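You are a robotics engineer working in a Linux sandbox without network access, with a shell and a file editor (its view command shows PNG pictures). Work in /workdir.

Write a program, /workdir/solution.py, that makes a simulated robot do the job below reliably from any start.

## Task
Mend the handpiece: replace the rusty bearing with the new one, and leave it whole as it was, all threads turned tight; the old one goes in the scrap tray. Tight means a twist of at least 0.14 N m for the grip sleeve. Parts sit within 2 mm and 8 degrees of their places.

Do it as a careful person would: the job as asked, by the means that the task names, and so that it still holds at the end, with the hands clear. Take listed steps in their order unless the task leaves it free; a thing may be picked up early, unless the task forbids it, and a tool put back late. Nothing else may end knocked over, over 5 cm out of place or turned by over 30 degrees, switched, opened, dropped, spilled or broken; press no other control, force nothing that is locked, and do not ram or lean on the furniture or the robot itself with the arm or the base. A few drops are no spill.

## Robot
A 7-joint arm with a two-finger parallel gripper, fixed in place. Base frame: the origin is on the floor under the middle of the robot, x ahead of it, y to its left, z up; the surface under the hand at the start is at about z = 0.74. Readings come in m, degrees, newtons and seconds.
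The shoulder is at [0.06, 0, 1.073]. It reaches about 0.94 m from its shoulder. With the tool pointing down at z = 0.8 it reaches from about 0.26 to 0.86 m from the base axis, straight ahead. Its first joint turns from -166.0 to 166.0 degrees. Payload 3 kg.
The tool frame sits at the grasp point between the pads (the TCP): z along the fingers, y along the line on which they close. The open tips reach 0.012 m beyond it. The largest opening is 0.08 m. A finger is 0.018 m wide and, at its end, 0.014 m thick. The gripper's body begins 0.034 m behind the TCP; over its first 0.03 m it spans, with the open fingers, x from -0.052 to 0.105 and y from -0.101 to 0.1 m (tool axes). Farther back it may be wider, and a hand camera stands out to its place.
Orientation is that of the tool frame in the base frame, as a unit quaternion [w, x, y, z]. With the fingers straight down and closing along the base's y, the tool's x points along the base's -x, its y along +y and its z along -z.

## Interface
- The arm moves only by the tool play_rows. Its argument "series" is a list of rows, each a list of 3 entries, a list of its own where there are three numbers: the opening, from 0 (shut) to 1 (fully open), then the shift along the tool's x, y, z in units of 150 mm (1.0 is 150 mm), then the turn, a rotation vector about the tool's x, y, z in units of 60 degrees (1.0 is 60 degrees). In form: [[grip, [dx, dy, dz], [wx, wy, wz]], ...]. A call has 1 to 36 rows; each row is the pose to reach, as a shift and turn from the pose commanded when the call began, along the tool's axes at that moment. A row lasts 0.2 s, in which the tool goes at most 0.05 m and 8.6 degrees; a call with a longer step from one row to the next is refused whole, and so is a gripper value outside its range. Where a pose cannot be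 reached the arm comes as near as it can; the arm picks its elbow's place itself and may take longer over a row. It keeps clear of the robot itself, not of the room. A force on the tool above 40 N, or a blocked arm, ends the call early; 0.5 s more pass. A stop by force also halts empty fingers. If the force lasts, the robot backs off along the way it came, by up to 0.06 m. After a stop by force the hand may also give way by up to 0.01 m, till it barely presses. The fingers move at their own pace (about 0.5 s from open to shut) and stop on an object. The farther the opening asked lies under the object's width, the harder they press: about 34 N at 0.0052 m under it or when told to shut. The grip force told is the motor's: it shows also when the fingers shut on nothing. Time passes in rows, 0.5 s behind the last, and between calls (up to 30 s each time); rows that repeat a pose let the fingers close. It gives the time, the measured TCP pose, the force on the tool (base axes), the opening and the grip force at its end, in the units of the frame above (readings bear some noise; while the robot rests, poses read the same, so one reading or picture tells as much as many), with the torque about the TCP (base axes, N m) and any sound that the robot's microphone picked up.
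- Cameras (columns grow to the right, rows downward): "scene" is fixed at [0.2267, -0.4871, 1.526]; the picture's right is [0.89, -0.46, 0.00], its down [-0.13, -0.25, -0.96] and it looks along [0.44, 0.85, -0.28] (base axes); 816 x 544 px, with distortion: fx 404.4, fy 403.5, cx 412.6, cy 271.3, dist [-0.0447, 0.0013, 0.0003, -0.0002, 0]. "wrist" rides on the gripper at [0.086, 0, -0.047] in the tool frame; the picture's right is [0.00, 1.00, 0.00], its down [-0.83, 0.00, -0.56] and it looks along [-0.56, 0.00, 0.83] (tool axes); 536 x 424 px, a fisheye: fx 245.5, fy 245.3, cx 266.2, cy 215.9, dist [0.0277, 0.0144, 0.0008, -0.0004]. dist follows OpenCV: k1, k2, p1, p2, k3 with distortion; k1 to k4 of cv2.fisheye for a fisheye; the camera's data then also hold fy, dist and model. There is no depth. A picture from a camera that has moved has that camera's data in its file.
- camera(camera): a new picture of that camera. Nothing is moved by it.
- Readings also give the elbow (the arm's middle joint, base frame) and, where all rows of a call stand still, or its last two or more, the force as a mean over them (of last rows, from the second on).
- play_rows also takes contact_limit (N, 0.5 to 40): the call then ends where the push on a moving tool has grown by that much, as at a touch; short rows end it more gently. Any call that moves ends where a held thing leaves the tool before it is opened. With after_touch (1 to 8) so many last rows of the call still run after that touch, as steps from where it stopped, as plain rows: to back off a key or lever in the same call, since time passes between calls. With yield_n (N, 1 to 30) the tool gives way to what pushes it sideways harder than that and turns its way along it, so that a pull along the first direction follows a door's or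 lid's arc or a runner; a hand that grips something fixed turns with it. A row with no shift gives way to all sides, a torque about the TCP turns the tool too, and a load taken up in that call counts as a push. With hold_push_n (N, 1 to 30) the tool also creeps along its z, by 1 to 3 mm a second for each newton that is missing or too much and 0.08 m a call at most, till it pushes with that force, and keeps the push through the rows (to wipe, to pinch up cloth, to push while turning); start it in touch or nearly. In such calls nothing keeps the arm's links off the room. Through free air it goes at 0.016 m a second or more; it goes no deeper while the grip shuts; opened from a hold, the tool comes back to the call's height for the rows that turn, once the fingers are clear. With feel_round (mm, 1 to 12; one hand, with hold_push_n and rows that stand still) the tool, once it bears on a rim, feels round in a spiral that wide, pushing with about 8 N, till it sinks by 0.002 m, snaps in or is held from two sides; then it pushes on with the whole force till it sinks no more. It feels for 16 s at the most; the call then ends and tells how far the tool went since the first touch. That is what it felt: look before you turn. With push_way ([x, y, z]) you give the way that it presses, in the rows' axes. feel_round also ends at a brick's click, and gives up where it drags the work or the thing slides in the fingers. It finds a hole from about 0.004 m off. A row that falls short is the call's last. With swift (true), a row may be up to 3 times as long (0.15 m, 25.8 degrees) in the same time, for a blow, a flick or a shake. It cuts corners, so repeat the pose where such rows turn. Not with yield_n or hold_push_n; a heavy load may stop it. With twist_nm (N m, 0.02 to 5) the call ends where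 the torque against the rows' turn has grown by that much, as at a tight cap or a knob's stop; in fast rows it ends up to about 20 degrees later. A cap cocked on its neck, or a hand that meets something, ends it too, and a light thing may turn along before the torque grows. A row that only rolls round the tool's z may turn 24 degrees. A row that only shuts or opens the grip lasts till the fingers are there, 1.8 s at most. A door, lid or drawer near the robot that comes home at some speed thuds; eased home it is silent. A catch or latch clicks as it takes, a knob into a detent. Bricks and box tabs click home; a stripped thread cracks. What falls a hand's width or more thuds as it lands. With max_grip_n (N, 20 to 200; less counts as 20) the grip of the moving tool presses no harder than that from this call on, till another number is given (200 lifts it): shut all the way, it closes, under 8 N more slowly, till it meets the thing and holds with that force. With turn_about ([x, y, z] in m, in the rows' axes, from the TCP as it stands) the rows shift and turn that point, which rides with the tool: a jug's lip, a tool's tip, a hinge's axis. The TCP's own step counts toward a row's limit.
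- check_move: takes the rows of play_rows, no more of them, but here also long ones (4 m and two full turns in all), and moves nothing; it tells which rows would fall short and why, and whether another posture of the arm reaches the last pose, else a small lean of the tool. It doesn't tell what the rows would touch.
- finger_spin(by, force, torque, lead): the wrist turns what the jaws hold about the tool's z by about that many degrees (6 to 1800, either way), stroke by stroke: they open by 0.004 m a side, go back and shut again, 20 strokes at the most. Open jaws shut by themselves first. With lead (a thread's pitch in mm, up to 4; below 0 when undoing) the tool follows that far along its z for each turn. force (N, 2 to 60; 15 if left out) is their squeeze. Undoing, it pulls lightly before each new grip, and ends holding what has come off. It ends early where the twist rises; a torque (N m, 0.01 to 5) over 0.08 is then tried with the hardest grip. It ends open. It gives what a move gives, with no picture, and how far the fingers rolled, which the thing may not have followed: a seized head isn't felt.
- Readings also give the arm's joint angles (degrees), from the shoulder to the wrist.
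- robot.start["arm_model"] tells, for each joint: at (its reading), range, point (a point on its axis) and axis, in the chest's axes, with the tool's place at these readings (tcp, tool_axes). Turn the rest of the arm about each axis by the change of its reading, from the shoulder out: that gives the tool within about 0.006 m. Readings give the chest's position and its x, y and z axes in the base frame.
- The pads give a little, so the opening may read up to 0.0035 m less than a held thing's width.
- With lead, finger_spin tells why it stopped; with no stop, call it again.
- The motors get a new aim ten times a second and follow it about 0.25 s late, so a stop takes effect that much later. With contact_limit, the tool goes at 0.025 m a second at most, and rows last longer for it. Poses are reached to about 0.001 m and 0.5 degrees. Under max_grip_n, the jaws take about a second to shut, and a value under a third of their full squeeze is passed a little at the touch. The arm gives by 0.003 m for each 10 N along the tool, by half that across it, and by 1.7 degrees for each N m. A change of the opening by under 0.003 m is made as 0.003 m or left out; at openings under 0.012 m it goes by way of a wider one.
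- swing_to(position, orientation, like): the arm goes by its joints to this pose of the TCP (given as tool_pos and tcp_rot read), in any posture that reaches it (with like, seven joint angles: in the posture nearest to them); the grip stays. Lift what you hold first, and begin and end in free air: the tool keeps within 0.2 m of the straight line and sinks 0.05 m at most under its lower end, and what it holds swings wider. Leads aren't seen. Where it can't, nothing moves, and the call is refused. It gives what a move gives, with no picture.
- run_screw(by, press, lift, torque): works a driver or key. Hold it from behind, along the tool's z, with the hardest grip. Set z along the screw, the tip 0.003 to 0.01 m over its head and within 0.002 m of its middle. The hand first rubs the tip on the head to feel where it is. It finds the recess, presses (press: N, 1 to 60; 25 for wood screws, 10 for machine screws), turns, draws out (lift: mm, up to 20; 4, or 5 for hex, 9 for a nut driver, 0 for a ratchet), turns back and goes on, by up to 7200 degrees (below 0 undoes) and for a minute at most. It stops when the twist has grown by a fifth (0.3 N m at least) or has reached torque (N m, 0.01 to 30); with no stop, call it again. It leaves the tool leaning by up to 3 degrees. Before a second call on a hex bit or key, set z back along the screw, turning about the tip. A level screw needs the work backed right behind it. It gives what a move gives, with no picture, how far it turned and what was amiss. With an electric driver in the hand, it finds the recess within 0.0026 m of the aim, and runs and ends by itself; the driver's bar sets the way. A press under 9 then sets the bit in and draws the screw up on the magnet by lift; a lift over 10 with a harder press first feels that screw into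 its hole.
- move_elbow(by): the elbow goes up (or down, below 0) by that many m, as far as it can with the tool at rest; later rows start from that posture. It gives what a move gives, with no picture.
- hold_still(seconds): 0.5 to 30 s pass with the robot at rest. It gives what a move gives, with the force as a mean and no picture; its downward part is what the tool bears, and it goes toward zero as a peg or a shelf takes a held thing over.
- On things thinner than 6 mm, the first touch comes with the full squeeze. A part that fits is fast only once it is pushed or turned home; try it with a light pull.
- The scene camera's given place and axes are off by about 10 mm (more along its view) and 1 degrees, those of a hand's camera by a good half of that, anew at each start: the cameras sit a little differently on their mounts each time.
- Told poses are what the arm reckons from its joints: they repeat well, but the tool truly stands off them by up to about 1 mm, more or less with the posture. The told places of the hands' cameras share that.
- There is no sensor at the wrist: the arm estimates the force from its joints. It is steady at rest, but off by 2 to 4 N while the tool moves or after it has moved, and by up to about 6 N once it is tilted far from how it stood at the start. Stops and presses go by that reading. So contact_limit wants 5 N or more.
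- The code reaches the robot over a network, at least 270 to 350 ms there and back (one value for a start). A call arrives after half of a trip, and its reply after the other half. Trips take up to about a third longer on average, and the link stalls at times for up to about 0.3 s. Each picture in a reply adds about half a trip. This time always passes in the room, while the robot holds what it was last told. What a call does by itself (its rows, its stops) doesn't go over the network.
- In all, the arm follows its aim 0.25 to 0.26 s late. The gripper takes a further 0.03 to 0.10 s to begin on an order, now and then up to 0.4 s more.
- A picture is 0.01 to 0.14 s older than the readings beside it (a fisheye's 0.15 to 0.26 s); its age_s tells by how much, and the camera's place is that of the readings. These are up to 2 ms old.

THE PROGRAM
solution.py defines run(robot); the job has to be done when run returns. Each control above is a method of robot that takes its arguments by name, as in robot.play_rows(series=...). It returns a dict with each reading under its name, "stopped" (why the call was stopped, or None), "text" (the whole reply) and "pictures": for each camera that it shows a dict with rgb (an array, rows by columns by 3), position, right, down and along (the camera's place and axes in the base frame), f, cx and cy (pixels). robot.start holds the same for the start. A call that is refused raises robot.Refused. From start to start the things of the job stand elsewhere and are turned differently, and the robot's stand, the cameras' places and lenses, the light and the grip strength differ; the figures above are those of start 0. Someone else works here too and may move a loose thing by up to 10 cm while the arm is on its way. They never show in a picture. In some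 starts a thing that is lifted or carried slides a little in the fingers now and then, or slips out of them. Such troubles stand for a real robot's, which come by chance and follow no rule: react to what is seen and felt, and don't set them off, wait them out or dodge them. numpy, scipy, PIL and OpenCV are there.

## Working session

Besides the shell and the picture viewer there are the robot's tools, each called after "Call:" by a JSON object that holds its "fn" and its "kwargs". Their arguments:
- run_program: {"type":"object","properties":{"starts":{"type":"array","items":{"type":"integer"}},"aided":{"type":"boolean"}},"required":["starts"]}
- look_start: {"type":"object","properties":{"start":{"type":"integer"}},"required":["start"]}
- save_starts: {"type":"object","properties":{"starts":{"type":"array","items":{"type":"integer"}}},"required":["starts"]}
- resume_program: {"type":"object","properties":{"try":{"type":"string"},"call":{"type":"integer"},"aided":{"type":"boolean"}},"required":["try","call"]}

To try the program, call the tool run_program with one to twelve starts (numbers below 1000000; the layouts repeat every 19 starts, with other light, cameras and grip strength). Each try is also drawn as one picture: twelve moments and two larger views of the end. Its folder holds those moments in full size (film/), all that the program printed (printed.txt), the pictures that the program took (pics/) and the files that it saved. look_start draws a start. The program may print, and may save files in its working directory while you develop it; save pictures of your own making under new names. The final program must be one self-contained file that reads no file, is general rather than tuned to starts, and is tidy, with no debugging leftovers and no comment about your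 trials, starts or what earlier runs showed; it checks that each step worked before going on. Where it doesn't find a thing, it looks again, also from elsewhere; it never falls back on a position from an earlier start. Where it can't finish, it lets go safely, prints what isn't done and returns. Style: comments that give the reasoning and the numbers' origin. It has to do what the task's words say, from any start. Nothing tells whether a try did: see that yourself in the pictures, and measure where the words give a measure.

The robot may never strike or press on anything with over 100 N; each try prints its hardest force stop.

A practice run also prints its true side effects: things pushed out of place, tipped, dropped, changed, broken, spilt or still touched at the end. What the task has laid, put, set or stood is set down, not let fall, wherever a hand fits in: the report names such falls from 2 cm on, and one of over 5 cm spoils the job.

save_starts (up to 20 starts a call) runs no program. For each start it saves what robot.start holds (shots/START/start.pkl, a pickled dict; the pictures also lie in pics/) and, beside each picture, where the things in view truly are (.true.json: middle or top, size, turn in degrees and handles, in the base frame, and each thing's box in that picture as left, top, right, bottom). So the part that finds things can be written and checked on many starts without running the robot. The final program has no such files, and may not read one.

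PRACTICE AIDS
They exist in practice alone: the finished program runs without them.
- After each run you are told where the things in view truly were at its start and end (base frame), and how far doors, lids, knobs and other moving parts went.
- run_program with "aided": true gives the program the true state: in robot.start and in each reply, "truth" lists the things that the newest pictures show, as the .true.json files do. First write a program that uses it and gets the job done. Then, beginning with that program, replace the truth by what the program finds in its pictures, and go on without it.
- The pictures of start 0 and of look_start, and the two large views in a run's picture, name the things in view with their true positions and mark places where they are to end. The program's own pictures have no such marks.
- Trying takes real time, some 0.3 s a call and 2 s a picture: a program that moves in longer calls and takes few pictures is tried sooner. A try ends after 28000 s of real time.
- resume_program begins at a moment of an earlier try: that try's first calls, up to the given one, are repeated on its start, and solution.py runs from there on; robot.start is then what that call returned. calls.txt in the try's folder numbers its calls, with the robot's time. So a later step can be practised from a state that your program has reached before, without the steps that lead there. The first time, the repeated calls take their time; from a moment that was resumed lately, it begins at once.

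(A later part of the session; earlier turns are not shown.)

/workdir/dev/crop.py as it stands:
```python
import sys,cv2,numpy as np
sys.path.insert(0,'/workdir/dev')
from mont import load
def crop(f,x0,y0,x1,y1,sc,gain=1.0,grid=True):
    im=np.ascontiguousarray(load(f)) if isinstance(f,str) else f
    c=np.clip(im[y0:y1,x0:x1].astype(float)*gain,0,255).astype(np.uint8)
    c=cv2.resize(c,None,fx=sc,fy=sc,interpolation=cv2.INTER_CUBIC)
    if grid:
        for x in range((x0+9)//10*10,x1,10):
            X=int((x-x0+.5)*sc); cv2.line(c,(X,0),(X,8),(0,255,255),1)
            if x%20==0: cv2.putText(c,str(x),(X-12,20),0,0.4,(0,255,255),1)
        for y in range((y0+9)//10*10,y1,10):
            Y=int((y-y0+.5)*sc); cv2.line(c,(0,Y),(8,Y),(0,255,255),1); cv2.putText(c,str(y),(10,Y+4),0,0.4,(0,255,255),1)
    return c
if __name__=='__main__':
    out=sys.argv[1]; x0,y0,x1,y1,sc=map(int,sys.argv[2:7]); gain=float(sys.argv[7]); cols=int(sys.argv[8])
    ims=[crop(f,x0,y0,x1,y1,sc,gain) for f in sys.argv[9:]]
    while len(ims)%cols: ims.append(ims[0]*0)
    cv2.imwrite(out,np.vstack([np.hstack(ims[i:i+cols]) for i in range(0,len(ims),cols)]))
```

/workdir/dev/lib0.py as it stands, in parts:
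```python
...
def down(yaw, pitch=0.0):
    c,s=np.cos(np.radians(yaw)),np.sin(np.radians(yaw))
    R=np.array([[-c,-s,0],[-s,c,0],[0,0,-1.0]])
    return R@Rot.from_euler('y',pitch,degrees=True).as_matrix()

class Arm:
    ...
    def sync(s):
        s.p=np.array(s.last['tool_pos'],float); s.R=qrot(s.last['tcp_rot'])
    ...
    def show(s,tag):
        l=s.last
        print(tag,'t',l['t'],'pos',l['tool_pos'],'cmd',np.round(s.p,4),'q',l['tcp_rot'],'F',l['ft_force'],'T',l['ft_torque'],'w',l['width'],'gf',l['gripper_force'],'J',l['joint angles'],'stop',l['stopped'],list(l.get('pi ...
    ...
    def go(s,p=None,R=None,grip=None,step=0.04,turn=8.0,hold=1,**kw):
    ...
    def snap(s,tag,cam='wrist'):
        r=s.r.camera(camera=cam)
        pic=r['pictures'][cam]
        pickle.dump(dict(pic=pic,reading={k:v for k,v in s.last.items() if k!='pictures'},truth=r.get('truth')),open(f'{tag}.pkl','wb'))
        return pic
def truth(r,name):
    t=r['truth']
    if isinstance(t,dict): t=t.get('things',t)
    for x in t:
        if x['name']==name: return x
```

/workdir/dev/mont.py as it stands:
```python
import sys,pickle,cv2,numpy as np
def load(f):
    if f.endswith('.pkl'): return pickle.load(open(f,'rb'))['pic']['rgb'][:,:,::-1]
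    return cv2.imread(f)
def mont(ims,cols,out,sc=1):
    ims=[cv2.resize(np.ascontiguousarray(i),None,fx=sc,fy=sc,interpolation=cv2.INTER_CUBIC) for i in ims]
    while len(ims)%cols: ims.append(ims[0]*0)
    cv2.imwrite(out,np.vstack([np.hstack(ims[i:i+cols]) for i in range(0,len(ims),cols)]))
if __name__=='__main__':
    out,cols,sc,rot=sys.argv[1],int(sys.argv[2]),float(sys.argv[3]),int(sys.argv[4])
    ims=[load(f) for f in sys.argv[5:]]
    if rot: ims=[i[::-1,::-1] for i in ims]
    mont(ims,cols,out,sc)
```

View /tmp/m.png

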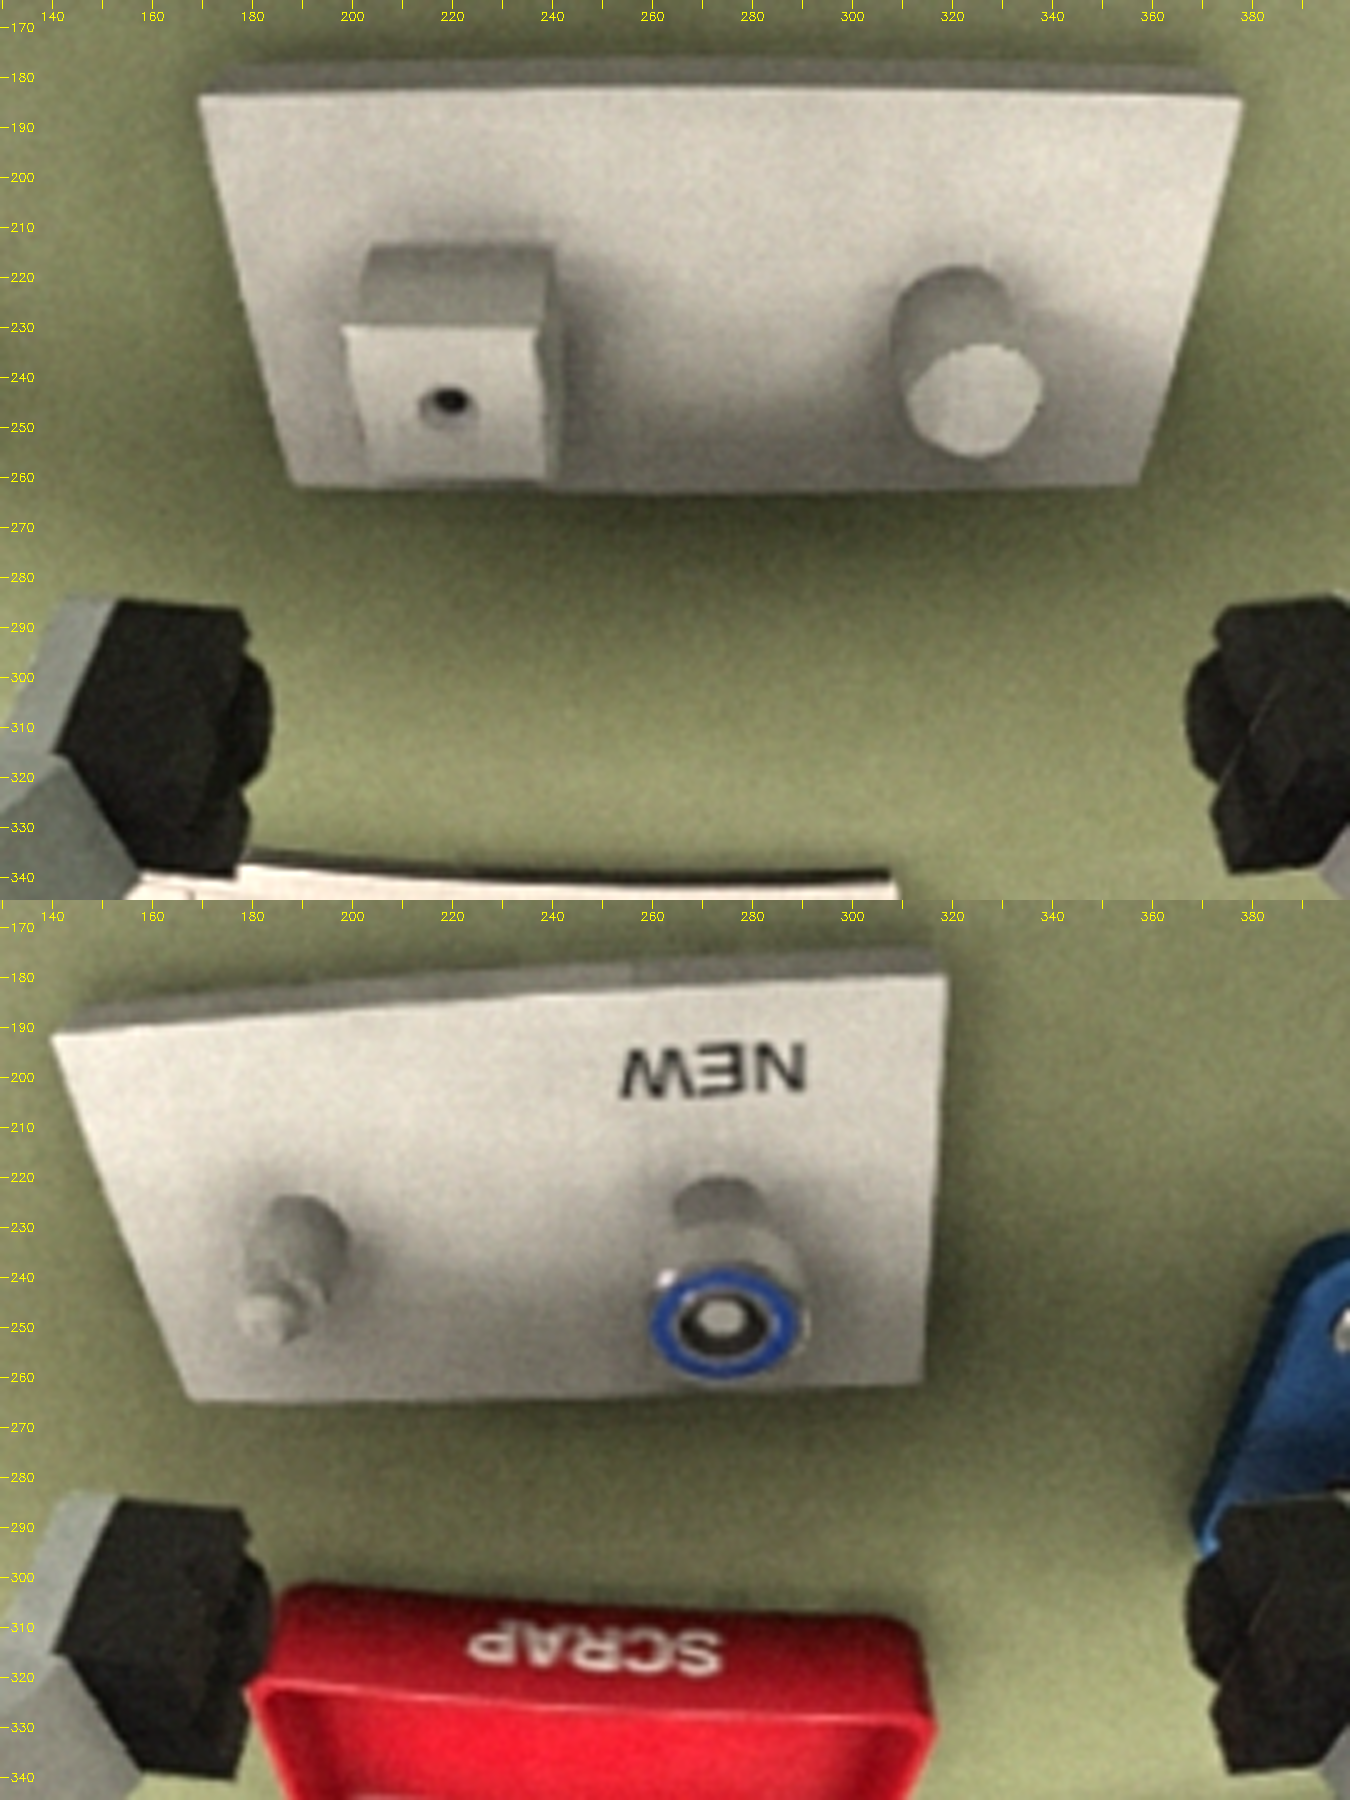

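```bash
cd /workdir; cat > dev/cam0.py <<'EOF'
import numpy as np,pickle
from scipy.spatial.transform import Rotation as Rot
class Cam:
    def __init__(s,pic,d=np.zeros(6)):
        s.pic=pic
        R=np.array([pic['right'],pic['down'],pic['along']],float).T
        u,_,vt=np.linalg.svd(R); R=u@vt
        s.o=np.array(pic['position'],float)+R@d[:3]; s.R=R@Rot.from_rotvec(d[3:6]).as_matrix()
        s.f=np.array([pic['f'],pic['fy']]); s.c=np.array([pic['cx'],pic['cy']]); s.k=np.array(pic['dist'])
    def proj(s,P):
        q=(np.asarray(P,float)-s.o)@s.R; r=np.hypot(q[...,0],q[...,1])+1e-12; th=np.arctan2(r,q[...,2]); t2=th*th; k=s.k
        td=th*(1+t2*(k[0]+t2*(k[1]+t2*(k[2]+t2*k[3]))))
        return q[...,:2]*(td/r)[...,None]*s.f+s.c
    def ray(s,uv):
        m=(np.asarray(uv,float)-s.c)/s.f; td=np.linalg.norm(m,axis=-1)+1e-12; th=td.copy(); k=s.k
        for _ in range(12):
            t2=th*th; th=td/(1+t2*(k[0]+t2*(k[1]+t2*(k[2]+t2*k[3]))))
        return np.concatenate([m*(np.sin(th)/td)[...,None],np.cos(th)[...,None]],-1)@s.R.T
    def hit(s,uv,z):
        d=s.ray(uv); return s.o+d*((z-s.o[2])/d[...,2])[...,None]
def L(f): return pickle.load(open(f,'rb'))
EOF
cat > /tmp/t.py <<'EOF'
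import sys; sys.path.insert(0,'/workdir/dev')
from cam0 import *
from scipy.optimize import least_squares
np.set_printoptions(precision=4,suppress=True)
pic=L('/workdir/runs/002_start0/board.pkl')['pic']
px=lambda X,Y,oy=0:[X/5-.5+130,(Y-oy)/5-.5+165]
C=np.array([0.246,0.684,0]);u=np.array([1,1,0])/2**.5;v=np.array([-1,1,0])/2**.5;Z=np.array([0,0,1])
uv=np.array([px(198,96),px(1243,99),px(1138,485),px(293,486),px(233,62),px(1203,64)])
def res(x):
    h=x[6]
    P=np.array([C+a*u+b*v+z*Z for a,b,z in[(-.028,-.055,h),(-.028,.055,h),(.028,.055,h),(.028,-.055,h),(-.028,-.055,.74),(-.028,.055,.74)]])
    return (Cam(pic,x[:6]).proj(P)-uv).ravel()
r=least_squares(res,[0]*6+[.748]);print(r.x,r.fun)
c=Cam(pic,r.x[:6]);loc=lambda P:np.array([(P-C)@u,(P-C)@v,P[2]])
h=r.x[6]
for n,p,z in[('blk foot',px(372,246),h),('blk foot',px(555,246),h),('peg foot near',px(955,265),h)]:print(n,loc(c.hit(p,z)))
for z in (.764,.766,.768):
  for n,p in[('blk',px(343,326)),('blk',px(538,326)),('blk',px(545,479)),('blk',px(372,479)),('hole',px(449,407)),('holeL',px(418,407)),('holeR',px(480,407)),('peg',px(975,400)),('pegL',px(908,400)),('pegR',px(1042,400))]:print(n,loc(c.hit(p,z)))
EOF
python3 /tmp/t.py
```

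```text
[-0.0039  0.0053 -0.      0.0177 -0.0046 -0.0033  0.7499] [ 0.524   0.3403 -0.7159  0.1837 -0.3595  0.313   0.2737  0.2938 -0.5409
 -0.5869  0.8155 -0.5237]
blk foot [-0.0094 -0.0385  0.7499]
blk foot [-0.0094 -0.0181  0.7499]
peg foot near [-0.0069  0.0258  0.7499]
blk [-0.0088 -0.0385  0.764 ]
blk [-0.009  -0.0185  0.764 ]
blk [ 0.0118 -0.0193  0.764 ]
blk [ 0.0124 -0.0389  0.764 ]
hole [ 0.0016 -0.0288  0.764 ]
holeL [ 0.0017 -0.0321  0.764 ]
holeR [ 0.0016 -0.0254  0.764 ]
peg [0.0007 0.0264 0.764 ]
pegL [0.0006 0.0192 0.764 ]
pegR [0.0008 0.0338 0.764 ]
blk [-0.0103 -0.0378  0.766 ]
blk [-0.0105 -0.0182  0.766 ]
blk [ 0.0099 -0.019   0.766 ]
blk [ 0.0105 -0.0382  0.766 ]
hole [-0.0001 -0.0282  0.766 ]
holeL [ 0.     -0.0315  0.766 ]
holeR [-0.0001 -0.025   0.766 ]
peg [-0.001   0.0258  0.766 ]
pegL [-0.0011  0.0187  0.766 ]
pegR [-0.0008  0.033   0.766 ]
blk [-0.0118 -0.0371  0.768 ]
blk [-0.012  -0.0179  0.768 ]
blk [ 0.008  -0.0187  0.768 ]
blk [ 0.0086 -0.0374  0.768 ]
hole [-0.0018 -0.0277  0.768 ]
holeL [-0.0017 -0.0309  0.768 ]
holeR [-0.0018 -0.0245  0.768 ]
peg [-0.0027  0.0252  0.768 ]
pegL [-0.0028  0.0183  0.768 ]
pegR [-0.0025  0.0322  0.768 ]
```

```bash
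cd /workdir; cat > dev/e2.py <<'EOF'
def run(robot):
    a=Arm(robot)
    H=np.array(truth(robot.start,'grip sleeve')['centre']); yaw=truth(robot.start,'grip sleeve')['yaw']+90
    u=np.array([np.cos(np.radians(yaw)),np.sin(np.radians(yaw)),0]); v=np.array([-u[1],u[0],0]); Z=np.array([0,0,1.])
    H[2]=0
    a.go(H+0.96*Z,down(yaw),grip=0.5); a.show('over')
    a.go(H+0.904*Z,step=0.015,hold=2); a.show('at'); a.snap('p0')
    a.go(grip=0.0,max_grip_n=40,hold=3); a.show('gripped'); a.snap('p1')
    for k in range(6):
        a.go(a.p+0.003*Z,step=0.001,hold=2); a.show('pull')
    a.go(H+0.945*Z,step=0.005); a.show('out'); a.snap('p2'); print(a.last['text']); print(a.last['truth'])
    B=H+0.132*v
    a.go(B+0.945*Z); a.go(B+0.81*Z,step=0.03,hold=2); a.show('above'); a.snap('p3')
    a.go(B+0.798*Z,step=0.004,hold=2); a.show('above'); a.snap('p4')
    a.go(B+0.77*Z,step=0.002,contact_limit=6); a.show('in'); print(a.last['text']); a.snap('p5'); print(a.last['truth'])
    a.go(grip=0.5,hold=2); a.show('open'); a.snap('p6')
    a.go(B+0.93*Z); print(a.last['truth'])
    a.go(H+0.93*Z,grip=1); a.snap('s0')
    a.go(H+0.89*Z,step=0.02); a.snap('s1')
    a.go(H+0.86*Z,step=0.02); a.snap('s2');a.show('sleeve')
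EOF
cat dev/lib0.py dev/e2.py > solution.py
```

```text
(no output)
```

Call:
{"fn": "run_program", "kwargs": {"starts": [0], "aided": true}}

```text
start 0: the program ran to its end; ended at 43 s after 29 calls; force stops 0; side effects: none; picture: runs/003_start0/film.png
truly, at the start (base frame, m): new bearing middle [0.417, 0.454, 0.765], turned -42.0 degrees; grip sleeve middle [0.359, 0.571, 0.853], turned -45.0 degrees; rubber polisher middle [0.359, 0.571, 0.892], turned -45.0 degrees; scrap tray top [0.52, 0.527, 0.744], turned -49.0 degrees; parts board middle [0.246, 0.684, 0.754], turned -45.0 degrees; bearing holder middle [0.435, 0.438, 0.753], turned -42.0 degrees
truly, at the end (base frame, m): new bearing middle [0.417, 0.454, 0.765], turned -42.0 degrees; grip sleeve middle [0.359, 0.571, 0.853], turned -45.0 degrees; rubber polisher middle [0.266, 0.664, 0.768], turned -45.0 degrees; scrap tray top [0.52, 0.527, 0.744], turned -49.0 degrees; bearing holder middle [0.435, 0.438, 0.753], turned -42.0 degrees; parts board middle [0.246, 0.685, 0.754], turned -45.0 degrees; scrap tray middle [0.52, 0.527, 0.751], turned -49.0 degrees; leaflet middle [0.539, 0.733, 0.873], turned -45.0 degrees
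.0, 'tilt': 0, 'foot_top_z': [0.825, 0.882]}, {'name': 'rubber polisher', 'centre': [0.266, 0.665, 0.768], 'size': [0.019, 0.019, 0.035], 'yaw': -45.0, 'tilt': 0, 'foot_top_z': [0.75, 0.785]}, {'name': 'scrap tray', 'top': [0.52, 0.527, 0.744], 'size': [0.1, 0.07], 'yaw': -49.0}, {'name': 'parts board', 'centre': [0.246, 0.685, 0.754], 'size': [0.11, 0.056, 0.028], 'yaw': -45.0, 'tilt': 0, 'foot_top_z': [0.74, 0.768]}, {'name': 'leaflet', 'centre': [0.539, 0.733, 0.873], 'size': [0.42, 0.193, 0.265], 'yaw': -45.0, 'tilt': 0, 'foot_top_z': [0.74, 1.005]}, {'name': 'bearing holder', 'centre': [0.435, 0.438, 0.753], 'size': [0.096, 0.056, 0.027], 'yaw': -42.0, 'tilt': 0, 'foot_top_z': [0.74, 0.767]}, {'name': 'scrap tray', 'centre': [0.52, 0.527, 0.751], 'size': [0.11, 0.08, 0.022], 'yaw': -49.0, 'tilt': 0, 'foot_top_z': [0.74, 0.762]}, {'name': 'o-rings box', 'centre': [0.389, 1.068, 0.755], 'size': [0.08, 0.06, 0.03], 'yaw': -52.0, 'tilt': 0, 'foot_top_z': [0.74, 0.77]}]
open t 34.4 pos [0.2661, 0.6646, 0.7799] cmd [0.266  0.6646 0.7799] q [0.0, -0.382, 0.924, 0.002] F [-0.2, 1.9, 2.8] T [0.01, -0.04, -0.06] w 0.0403 gf 0.1 J [71.2, 48.6, 1.9, 90.1, -2.0, 41.2, 29.0] stop None []
[{'name': 'new bearing', 'centre': [0.417, 0.454, 0.765], 'size': [0.017, 0.017, 0.006], 'yaw': -42.0, 'tilt': 0, 'foot_top_z': [0.762, 0.768]}, {'name': 'grip sleeve', 'centre': [0.359, 0.571, 0.853], 'size': [0.027, 0.027, 0.057], 'yaw': -45.0, 'tilt': 0, 'foot_top_z': [0.825, 0.882]}, {'name': 'rubber polisher', 'centre': [0.266, 0.664, 0.768], 'size': [0.019, 0.019, 0.035], 'yaw': -45.0, 'tilt': 3, 'foot_top_z': [0.749, 0.786]}, {'name': 'scrap tray', 'top': [0.52, 0.527, 0.744], 'size': [0.1, 0.07], 'yaw': -49.0}, {'name': 'parts board', 'centre': [0.246, 0.685, 0.754], 'size': [0.11, 0.056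, 0.028], 'yaw': -45.0, 'tilt': 0, 'foot_top_z': [0.74, 0.768]}, {'name': 'leaflet', 'centre': [0.539, 0.733, 0.873], 'size': [0.42, 0.193, 0.265], 'yaw': -45.0, 'tilt': 0, 'foot_top_z': [0.74, 1.005]}, {'name': 'bearing holder', 'centre': [0.435, 0.438, 0.753], 'size': [0.096, 0.056, 0.027], 'yaw': -42.0, 'tilt': 0, 'foot_top_z': [0.74, 0.767]}, {'name': 'scrap tray', 'centre': [0.52, 0.527, 0.751], 'size': [0.11, 0.08, 0.022], 'yaw': -49.0, 'tilt': 0, 'foot_top_z': [0.74, 0.762]}]
sleeve t 42.7 pos [0.3587, 0.5711, 0.8603] cmd [0.359 0.571 0.86 ] q [0.0, -0.382, 0.924, 0.002] F [0.7, -1.7, 3.2] T [0.24, -0.17, 0.12] w 0.0802 gf 0.0 J [60.8, 32.1, 1.7, 105.9, -1.2, 41.9, 18.3] stop None []
```

```bash
cd /workdir/runs/003_start0; grep -v "^\[{" printed.txt | cut -c1-260; python3 /workdir/dev/crop.py /tmp/m.png 190 200 360 400 3 1.4 4 p0.pkl p1.pkl p2.pkl p3.pkl p4.pkl p5.pkl p6.pkl s0.pkl s1.pkl s2.pkl
```

```text
over t 2.1 pos [0.3593, 0.5712, 0.9598] cmd [0.359 0.571 0.96 ] q [0.0, -0.383, 0.924, 0.002] F [-0.4, 0.4, 1.9] T [0.14, -0.1, 0.0] w 0.0399 gf 0.1 J [62.6, 23.1, -0.3, 103.8, 0.3, 53.0, 17.1] stop None []
at t 4.3 pos [0.3589, 0.5706, 0.9039] cmd [0.359 0.571 0.904] q [0.0, -0.382, 0.924, 0.002] F [1.2, 0.0, 1.3] T [-0.03, 0.27, 0.02] w 0.0399 gf 0.0 J [62.3, 27.7, 0.1, 105.7, 0.1, 46.4, 17.4] stop None []
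gripped t 6.6 pos [0.3589, 0.5706, 0.904] cmd [0.359 0.571 0.904] q [0.0, -0.382, 0.924, 0.002] F [1.2, 0.0, 1.4] T [-0.04, 0.25, -0.01] w 0.0182 gf 33.9 J [62.3, 27.7, 0.1, 105.7, 0.1, 46.4, 17.4] stop None []
pull t 9.1 pos [0.3589, 0.5706, 0.904] cmd [0.359 0.571 0.907] q [0.0, -0.382, 0.924, 0.002] F [1.4, 0.7, -6.8] T [-0.03, 0.26, 0.02] w 0.0182 gf 34.3 J [62.2, 27.6, 0.1, 105.7, 0.1, 46.5, 17.4] stop None []
pull t 11.2 pos [0.359, 0.5705, 0.91] cmd [0.359 0.571 0.91 ] q [0.0, -0.382, 0.924, 0.002] F [-1.7, 0.6, -1.6] T [-0.08, -0.09, -0.02] w 0.0182 gf 33.7 J [62.2, 27.1, 0.1, 105.6, 0.1, 47.1, 17.4] stop None []
pull t 13.2 pos [0.3591, 0.5707, 0.9134] cmd [0.359 0.571 0.913] q [0.0, -0.382, 0.924, 0.002] F [-1.3, -0.1, 2.0] T [0.05, -0.12, -0.08] w 0.0182 gf 34.0 J [62.2, 26.8, 0.1, 105.6, 0.1, 47.4, 17.4] stop None []
pull t 15.3 pos [0.3591, 0.5711, 0.9159] cmd [0.359 0.571 0.916] q [0.0, -0.382, 0.924, 0.002] F [0.8, -0.1, 1.7] T [0.07, 0.02, -0.04] w 0.0182 gf 34.7 J [62.2, 26.7, 0.2, 105.3, 0.1, 47.8, 17.4] stop None []
pull t 17.3 pos [0.3595, 0.5711, 0.9186] cmd [0.359 0.571 0.919] q [0.0, -0.382, 0.924, 0.002] F [0.5, 0.9, 2.7] T [0.02, 0.03, -0.01] w 0.0182 gf 33.8 J [62.2, 26.4, 0.2, 105.3, 0.1, 48.1, 17.4] stop None []
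pull t 19.4 pos [0.3594, 0.5709, 0.9221] cmd [0.359 0.571 0.922] q [0.0, -0.382, 0.924, 0.002] F [1.1, 0.2, 0.9] T [0.01, -0.02, -0.04] w 0.0182 gf 34.0 J [62.1, 26.1, 0.2, 105.2, 0.0, 48.5, 17.4] stop None []
out t 21.4 pos [0.3593, 0.571, 0.9452] cmd [0.359 0.571 0.945] q [0.0, -0.382, 0.924, 0.002] F [0.4, 1.3, 2.3] T [-0.09, -0.01, -0.03] w 0.0182 gf 33.9 J [62.0, 24.2, 0.4, 104.5, 0.0, 51.1, 17.5] stop None []
t: 21.4
tool_pos: [0.3593, 0.571, 0.9452]
tcp_rot: [0.0, -0.382, 0.924, 0.002]
ft_force: [0.4, 1.3, 2.3]
ft_torque: [-0.09, -0.01, -0.03]
width: 0.0182
gripper_force: 33.9
joint angles: [62.0, 24.2, 0.4, 104.5, 0.0, 51.1, 17.5]
elbow: [0.1561, 0.181, 1.3281]
joints allow a turn about the tool's z of: [110.0, -260.0]
chest position: [0.0003, 0.0001, 1.073]
chest axes: [[1.0, 0.0, 0.0], [0.0, 1.0, 0.0], [0.0, 0.0, 1.0]]
above t 26.0 pos [0.2655, 0.6639, 0.8101] cmd [0.2657 0.6643 0.81  ] q [0.0, -0.382, 0.924, 0.002] F [0.4, 1.4, 1.5] T [-0.1, -0.15, -0.15] w 0.0182 gf 33.8 J [71.2, 45.0, 1.8, 91.4, -1.8, 43.4, 28.9] stop None []
above t 28.5 pos [0.2659, 0.6644, 0.7982] cmd [0.2657 0.6643 0.798 ] q [0.0, -0.382, 0.924, 0.002] F [-1.2, 2.0, 1.7] T [-0.12, -0.21, -0.05] w 0.0182 gf 34.0 J [71.2, 46.4, 1.8, 90.9, -1.8, 42.5, 29.0] stop None []
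in t 32.3 pos [0.266, 0.6646, 0.7799] cmd [0.266  0.6646 0.7799] q [0.0, -0.382, 0.924, 0.002] F [-0.2, 2.1, 3.0] T [0.0, -0.01, -0.06] w 0.0182 gf 33.2 J [71.2, 48.6, 1.9, 90.1, -2.0, 41.2, 29.0] stop stopped in row 12: the force on the tool changed by as muc
t: 32.3
tool_pos: [0.266, 0.6646, 0.7799]
tcp_rot: [0.0, -0.382, 0.924, 0.002]
ft_force: [-0.2, 2.1, 3.0]
ft_torque: [0.0, -0.01, -0.06]
width: 0.0182
gripper_force: 33.2
joint angles: [71.2, 48.6, 1.9, 90.1, -2.0, 41.2, 29.0]
elbow: [0.1519, 0.277, 1.2198]
joints allow a turn about the tool's z of: [110.0, -260.0]
chest position: [0.0003, 0.0001, 1.073]
chest axes: [[1.0, 0.0, 0.0], [0.0, 1.0, 0.0], [0.0, 0.0, 1.0]]
stopped in row 12: the force on the tool changed by as much as was asked; the commanded pose now lies on the row's line, as far along as the tool got
open t 34.4 pos [0.2661, 0.6646, 0.7799] cmd [0.266  0.6646 0.7799] q [0.0, -0.382, 0.924, 0.002] F [-0.2, 1.9, 2.8] T [0.01, -0.04, -0.06] w 0.0403 gf 0.1 J [71.2, 48.6, 1.9, 90.1, -2.0, 41.2, 29.0] stop None []
sleeve t 42.7 pos [0.3587, 0.5711, 0.8603] cmd [0.359 0.571 0.86 ] q [0.0, -0.382, 0.924, 0.002] F [0.7, -1.7, 3.2] T [0.24, -0.17, 0.12] w 0.0802 gf 0.0 J [60.8, 32.1, 1.7, 105.9, -1.2, 41.9, 18.3] stop None []
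```

View /tmp/m.png

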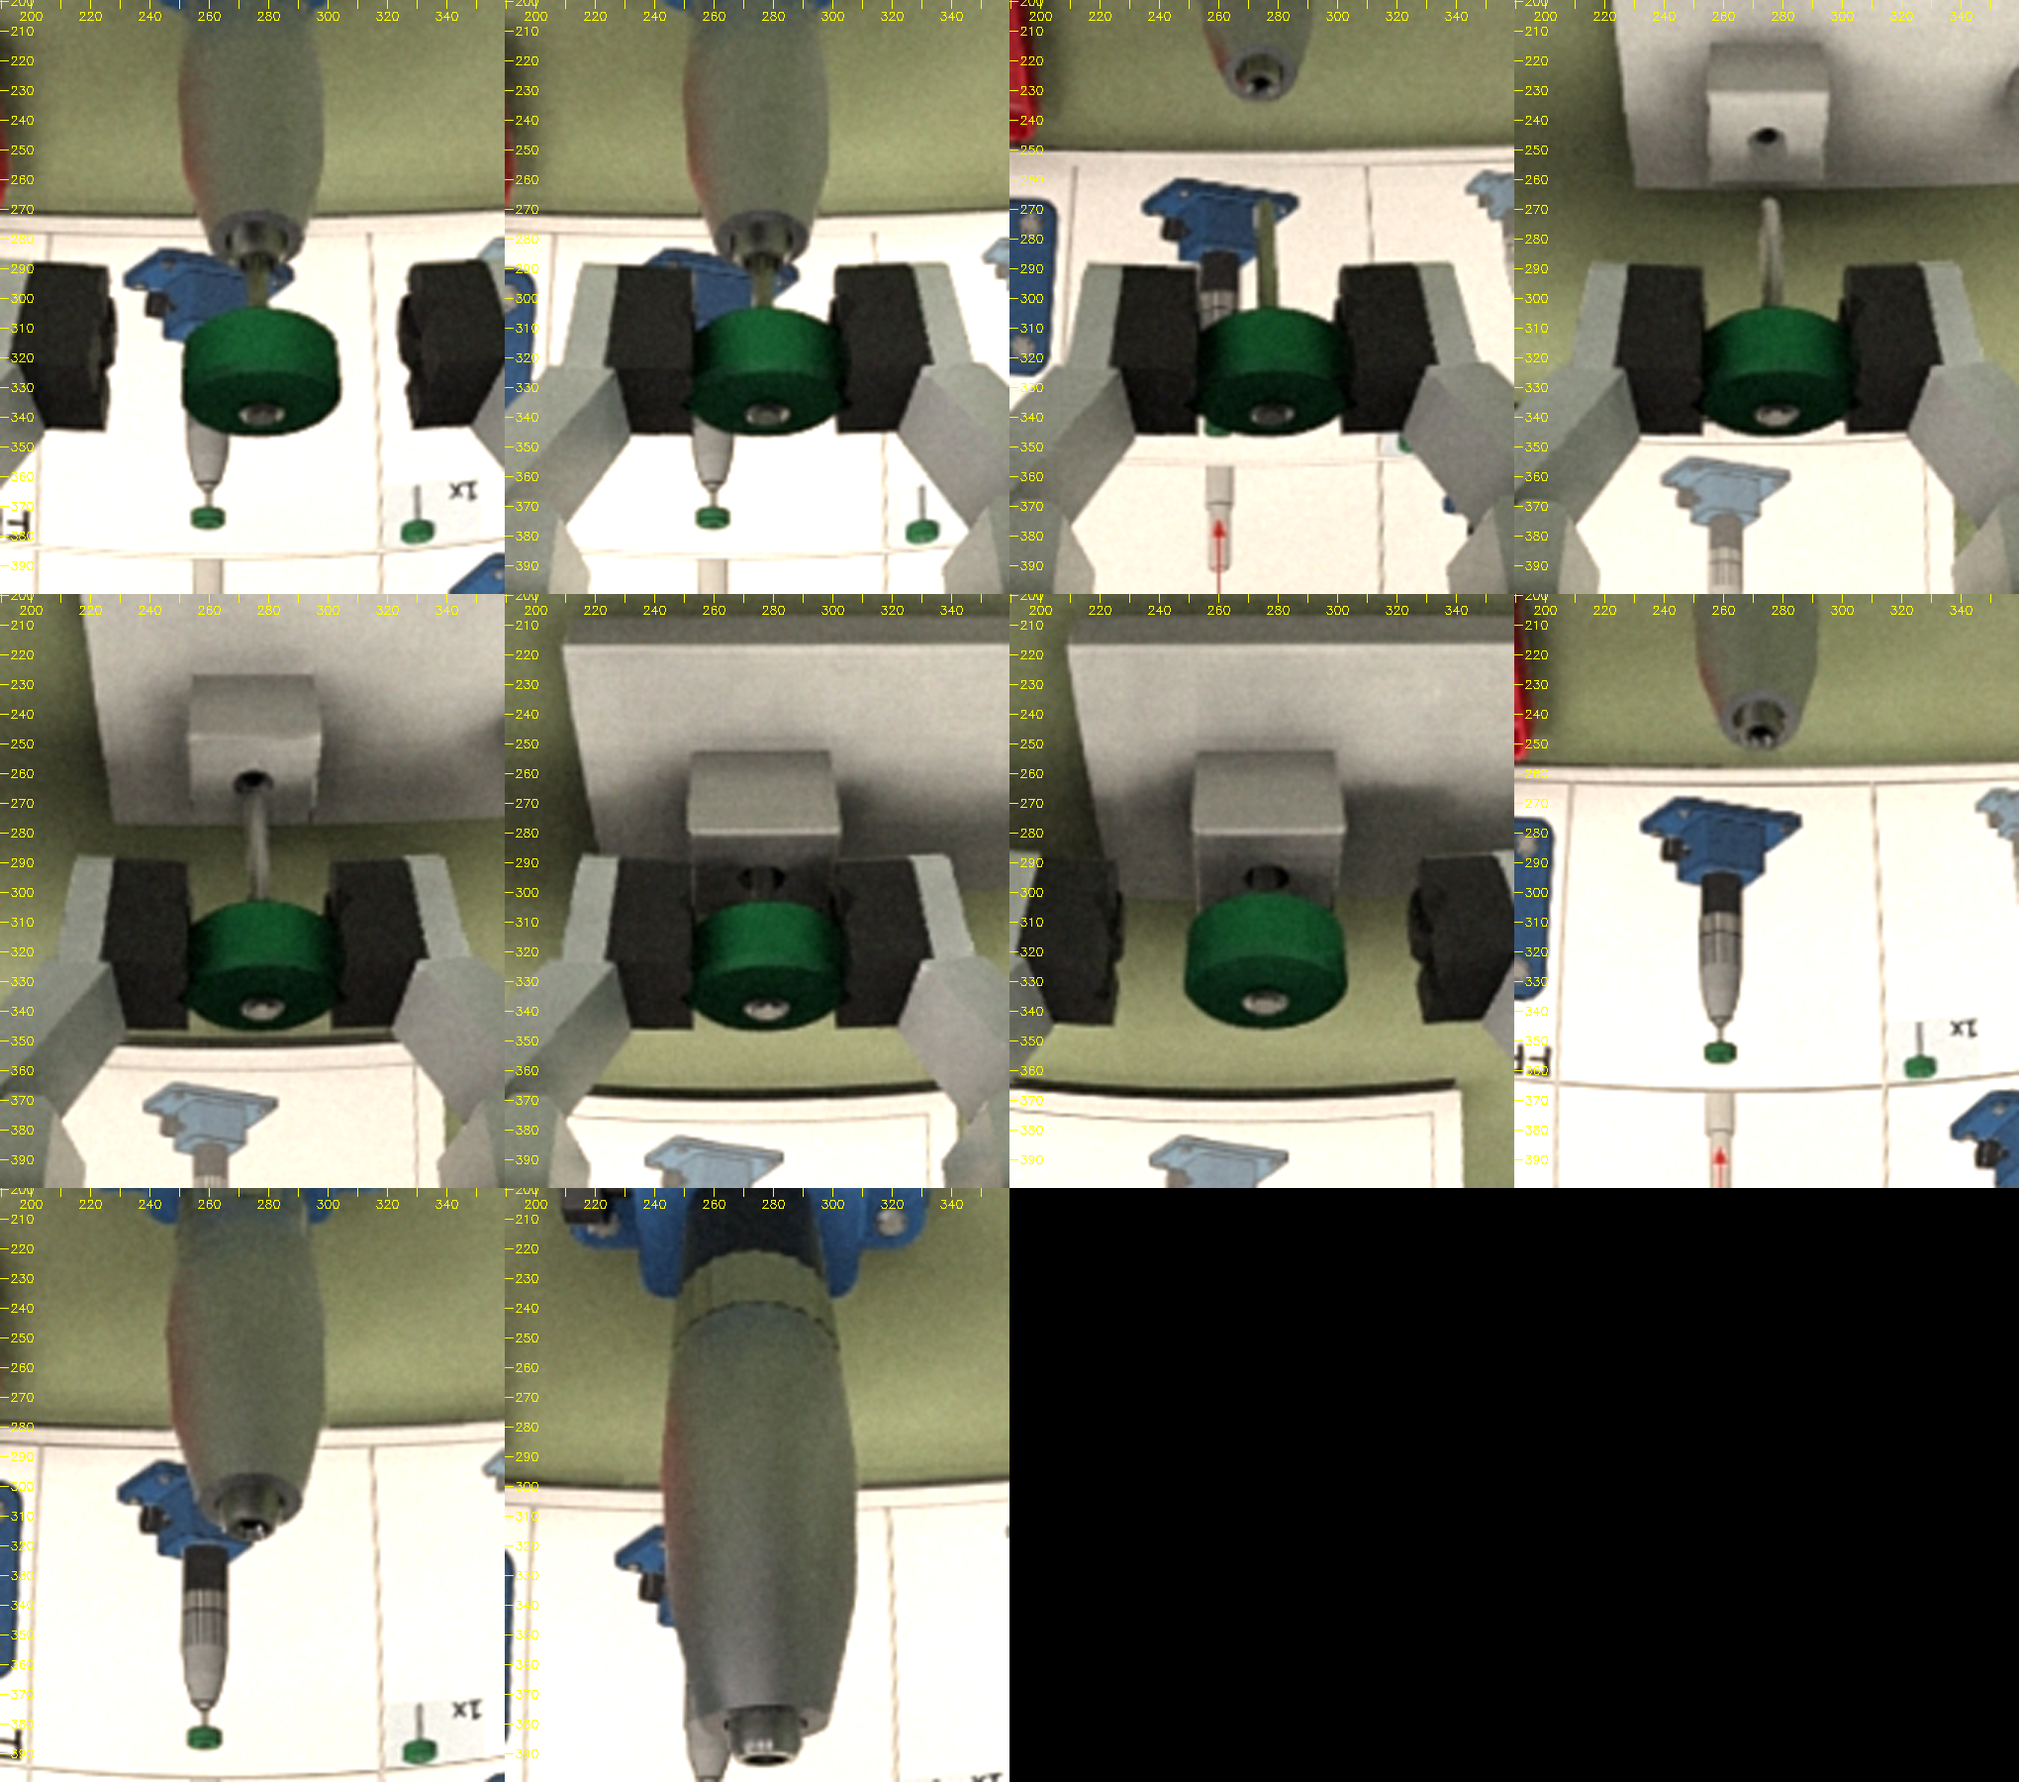

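```bash
cd /workdir; cat > dev/e3.py <<'EOF'
def tr(a,n):
    t=truth(a.last,n); print('   ',t)
def run(robot):
    a=Arm(robot)
    H=np.array([0.359,0.571,0]); yaw=45
    u=np.array([np.cos(np.radians(yaw)),np.sin(np.radians(yaw)),0]); v=np.array([-u[1],u[0],0]); Z=np.array([0,0,1.])
    a.go(H+0.853*Z,grip=0.5,step=0.005,hold=2); a.show('at'); a.snap('s3')
    a.go(grip=0.0,max_grip_n=200,hold=3); a.show('gripped'); a.snap('s4')
    for k in range(1,7):
        a.go(R=down(yaw+5*k),turn=2.5,hold=2); a.show('turn'); tr(a,'grip sleeve')
    for k in range(5):
        a.last=robot.finger_spin(by=-180,force=30,lead=-1.0); a.sync(); a.show('spin'); print(a.last['text'].split('chest axes')[1]); a.snap(f't{k}'); tr(a,'grip sleeve')
        if a.last['width']<0.028: break
EOF
cat dev/lib0.py dev/e3.py > solution.py
```

```text
(no output)
```

Call:
{"fn": "resume_program", "kwargs": {"try": "003_start0", "call": 29, "aided": true}}

```text
start 0: the program ran to its end; ended at 145 s after 20 calls; force stops 0; side effects: none; picture: runs/004_start0/film.png
truly, at the start (base frame, m): new bearing middle [0.417, 0.454, 0.765], turned -42.0 degrees; grip sleeve middle [0.359, 0.571, 0.853], turned -45.0 degrees; rubber polisher middle [0.359, 0.571, 0.892], turned -45.0 degrees; scrap tray top [0.52, 0.527, 0.744], turned -49.0 degrees; parts board middle [0.246, 0.684, 0.754], turned -45.0 degrees; bearing holder middle [0.435, 0.438, 0.753], turned -42.0 degrees
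truly, at the end (base frame, m): new bearing middle [0.417, 0.454, 0.765], turned -42.0 degrees; grip sleeve middle [0.359, 0.571, 0.856], turned 164.0 degrees; rubber polisher middle [0.266, 0.664, 0.768], turned -45.0 degrees; scrap tray top [0.52, 0.527, 0.744], turned -49.0 degrees; bearing holder middle [0.435, 0.438, 0.753], turned -42.0 degrees; parts board middle [0.246, 0.685, 0.754], turned -45.0 degrees; scrap tray middle [0.52, 0.527, 0.751], turned -49.0 degrees; leaflet middle [0.539, 0.733, 0.873], turned -45.0 degrees
0.11, -0.28, -0.05] w 0.0262 gf 34.3 J [57.0, 33.0, 5.7, 105.7, -5.2, 41.6, -9.3] stop None []
    {'name': 'grip sleeve', 'centre': [0.359, 0.571, 0.854], 'size': [0.027, 0.027, 0.057], 'yaw': -16.0, 'tilt': 0, 'foot_top_z': [0.825, 0.882]}
spin t 68.5 pos [0.3599, 0.5721, 0.8536] cmd [0.3599 0.5721 0.8536] q [0.003, 0.793, 0.609, -0.001] F [-1.8, -0.8, 0.8] T [0.2, -0.37, 0.09] w 0.041 gf 0.0 J [26.6, 41.6, 39.9, 103.4, -35.1, 48.3, -171.4] stop None []
: [[1.0, 0.0, 0.0], [0.0, 1.0, 0.0], [0.0, 0.0, 1.0]]
fingers rolled: -180.0
strokes: 2
    {'name': 'grip sleeve', 'centre': [0.359, 0.571, 0.854], 'size': [0.027, 0.027, 0.057], 'yaw': 164.0, 'tilt': 0, 'foot_top_z': [0.826, 0.883]}
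spin t 87.6 pos [0.3593, 0.5702, 0.8537] cmd [0.3593 0.5702 0.8537] q [0.004, 0.791, 0.612, 0.002] F [1.2, 2.9, 2.2] T [-0.36, 0.12, -0.06] w 0.041 gf 0.0 J [24.3, 42.5, 42.5, 103.8, -38.0, 48.9, -169.8] stop None []
: [[1.0, 0.0, 0.0], [0.0, 1.0, 0.0], [0.0, 0.0, 1.0]]
fingers rolled: -180.0
strokes: 2
    {'name': 'grip sleeve', 'centre': [0.359, 0.571, 0.855], 'size': [0.027, 0.027, 0.057], 'yaw': -16.0, 'tilt': 0, 'foot_top_z': [0.826, 0.883]}
spin t 106.4 pos [0.3598, 0.5721, 0.8544] cmd [0.3598 0.5721 0.8544] q [0.002, 0.792, 0.61, 0.002] F [0.4, 1.2, 1.8] T [0.01, 0.05, -0.04] w 0.041 gf 0.0 J [22.8, 43.7, 44.5, 103.3, -39.8, 49.8, -168.8] stop None []
: [[1.0, 0.0, 0.0], [0.0, 1.0, 0.0], [0.0, 0.0, 1.0]]
fingers rolled: -180.0
strokes: 2
    {'name': 'grip sleeve', 'centre': [0.359, 0.571, 0.855], 'size': [0.027, 0.027, 0.057], 'yaw': 164.0, 'tilt': 0, 'foot_top_z': [0.827, 0.884]}
spin t 125.2 pos [0.3592, 0.5696, 0.8551] cmd [0.3592 0.5696 0.8551] q [0.0, 0.791, 0.612, 0.004] F [0.4, -0.3, 1.7] T [0.06, -0.06, -0.03] w 0.041 gf 0.1 J [21.3, 44.1, 46.0, 103.9, -41.2, 49.8, -168.3] stop None []
: [[1.0, 0.0, 0.0], [0.0, 1.0, 0.0], [0.0, 0.0, 1.0]]
fingers rolled: -180.0
strokes: 2
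    {'name': 'grip sleeve', 'centre': [0.359, 0.571, 0.856], 'size': [0.027, 0.027, 0.057], 'yaw': -16.0, 'tilt': 0, 'foot_top_z': [0.827, 0.884]}
spin t 144.3 pos [0.3597, 0.5718, 0.8559] cmd [0.3597 0.5718 0.8559] q [-0.001, 0.79, 0.613, 0.003] F [1.6, 1.2, 3.9] T [0.0, 0.03, 0.12] w 0.041 gf 0.0 J [20.5, 44.9, 47.1, 103.4, -42.1, 50.4, -168.0] stop None []
: [[1.0, 0.0, 0.0], [0.0, 1.0, 0.0], [0.0, 0.0, 1.0]]
fingers rolled: -180.0
strokes: 2
    {'name': 'grip sleeve', 'centre': [0.359, 0.571, 0.856], 'size': [0.027, 0.027, 0.057], 'yaw': 164.0, 'tilt': 0, 'foot_top_z': [0.828, 0.885]}
```

```bash
cd /workdir/runs/004_start0; head -16 printed.txt | cut -c1-260; cat calls.txt | tail -22;  python3 /workdir/dev/crop.py /tmp/m.png 190 170 360 424 3 1.4 4 s3.pkl s4.pkl t0.pkl t4.pkl
```

```text
at t 44.8 pos [0.3585, 0.5711, 0.8529] cmd [0.359 0.571 0.853] q [0.0, -0.382, 0.924, 0.002] F [0.8, 0.8, 2.0] T [-0.05, -0.02, -0.09] w 0.0399 gf 0.1 J [60.7, 32.8, 1.7, 105.9, -1.3, 41.1, 18.3] stop None []
gripped t 47.1 pos [0.3589, 0.5707, 0.853] cmd [0.359 0.571 0.853] q [0.001, -0.381, 0.925, 0.001] F [1.3, -0.2, 2.3] T [-0.19, -0.17, -0.04] w 0.0262 gf 33.6 J [60.7, 32.8, 1.7, 105.9, -1.3, 41.1, 18.3] stop None []
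turn t 49.5 pos [0.3589, 0.5706, 0.853] cmd [0.359 0.571 0.853] q [0.0, -0.419, 0.908, -0.003] F [2.5, -1.8, 1.4] T [0.11, -0.02, -0.41] w 0.0262 gf 34.1 J [61.7, 32.9, 0.8, 105.6, -1.0, 41.7, 13.4] stop None []
    {'name': 'grip sleeve', 'centre': [0.359, 0.571, 0.854], 'size': [0.027, 0.027, 0.057], 'yaw': -41.0, 'tilt': 0, 'foot_top_z': [0.825, 0.882]}
turn t 51.1 pos [0.359, 0.5706, 0.853] cmd [0.359 0.571 0.853] q [0.0, -0.459, 0.888, -0.003] F [1.7, -1.4, 2.5] T [0.03, -0.13, -0.2] w 0.0262 gf 34.1 J [60.7, 32.9, 1.8, 105.7, -1.8, 41.6, 8.9] stop None []
    {'name': 'grip sleeve', 'centre': [0.359, 0.571, 0.854], 'size': [0.027, 0.027, 0.057], 'yaw': -36.0, 'tilt': 0, 'foot_top_z': [0.825, 0.882]}
turn t 52.7 pos [0.3592, 0.5706, 0.853] cmd [0.359 0.571 0.853] q [0.0, -0.499, 0.867, -0.003] F [3.1, -1.0, 2.5] T [-0.08, -0.02, -0.26] w 0.0262 gf 34.4 J [59.9, 32.9, 2.7, 105.7, -2.7, 41.6, 4.4] stop None []
    {'name': 'grip sleeve', 'centre': [0.359, 0.571, 0.854], 'size': [0.027, 0.027, 0.057], 'yaw': -31.0, 'tilt': 0, 'foot_top_z': [0.825, 0.882]}
turn t 54.5 pos [0.3593, 0.5706, 0.853] cmd [0.359 0.571 0.853] q [0.0, -0.537, 0.843, -0.003] F [3.4, -1.7, 1.3] T [0.22, 0.09, -0.13] w 0.0262 gf 34.0 J [58.9, 32.9, 3.8, 105.7, -3.6, 41.6, -0.3] stop None []
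    {'name': 'grip sleeve', 'centre': [0.359, 0.571, 0.854], 'size': [0.027, 0.027, 0.057], 'yaw': -26.0, 'tilt': 0, 'foot_top_z': [0.825, 0.882]}
turn t 56.1 pos [0.3594, 0.5705, 0.853] cmd [0.359 0.571 0.853] q [0.0, -0.574, 0.819, -0.003] F [3.3, 0.1, 2.2] T [-0.11, 0.03, 0.05] w 0.0262 gf 34.1 J [58.0, 33.0, 4.7, 105.7, -4.4, 41.6, -4.8] stop None []
    {'name': 'grip sleeve', 'centre': [0.359, 0.571, 0.854], 'size': [0.027, 0.027, 0.057], 'yaw': -21.0, 'tilt': 0, 'foot_top_z': [0.825, 0.882]}
turn t 58.0 pos [0.3594, 0.5705, 0.853] cmd [0.359 0.571 0.853] q [0.0, -0.609, 0.793, -0.003] F [0.1, 0.4, 1.6] T [-0.11, -0.28, -0.05] w 0.0262 gf 34.3 J [57.0, 33.0, 5.7, 105.7, -5.2, 41.6, -9.3] stop None []
    {'name': 'grip sleeve', 'centre': [0.359, 0.571, 0.854], 'size': [0.027, 0.027, 0.057], 'yaw': -16.0, 'tilt': 0, 'foot_top_z': [0.825, 0.882]}
spin t 68.5 pos [0.3599, 0.5721, 0.8536] cmd [0.3599 0.5721 0.8536] q [0.003, 0.793, 0.609, -0.001] F [-1.8, -0.8, 0.8] T [0.2, -0.37, 0.09] w 0.041 gf 0.0 J [26.6, 41.6, 39.9, 103.4, -35.1, 48.3, -171.4] stop None []
: [[1.0, 0.0, 0.0], [0.0, 1.0, 0.0], [0.0, 0.0, 1.0]]
28 42.7 s play_rows
29 43.0 s camera
30 44.8 s play_rows
31 45.1 s camera
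32 47.1 s play_rows
33 47.4 s camera
34 49.5 s play_rows
35 51.1 s play_rows
36 52.7 s play_rows
37 54.5 s play_rows
38 56.1 s play_rows
39 58.0 s play_rows
40 68.5 s finger_spin
41 68.8 s camera
42 87.6 s finger_spin
43 88.0 s camera
44 106.4 s finger_spin
45 106.7 s camera
46 125.2 s finger_spin
47 125.5 s camera
48 144.3 s finger_spin
49 144.6 s camera
```

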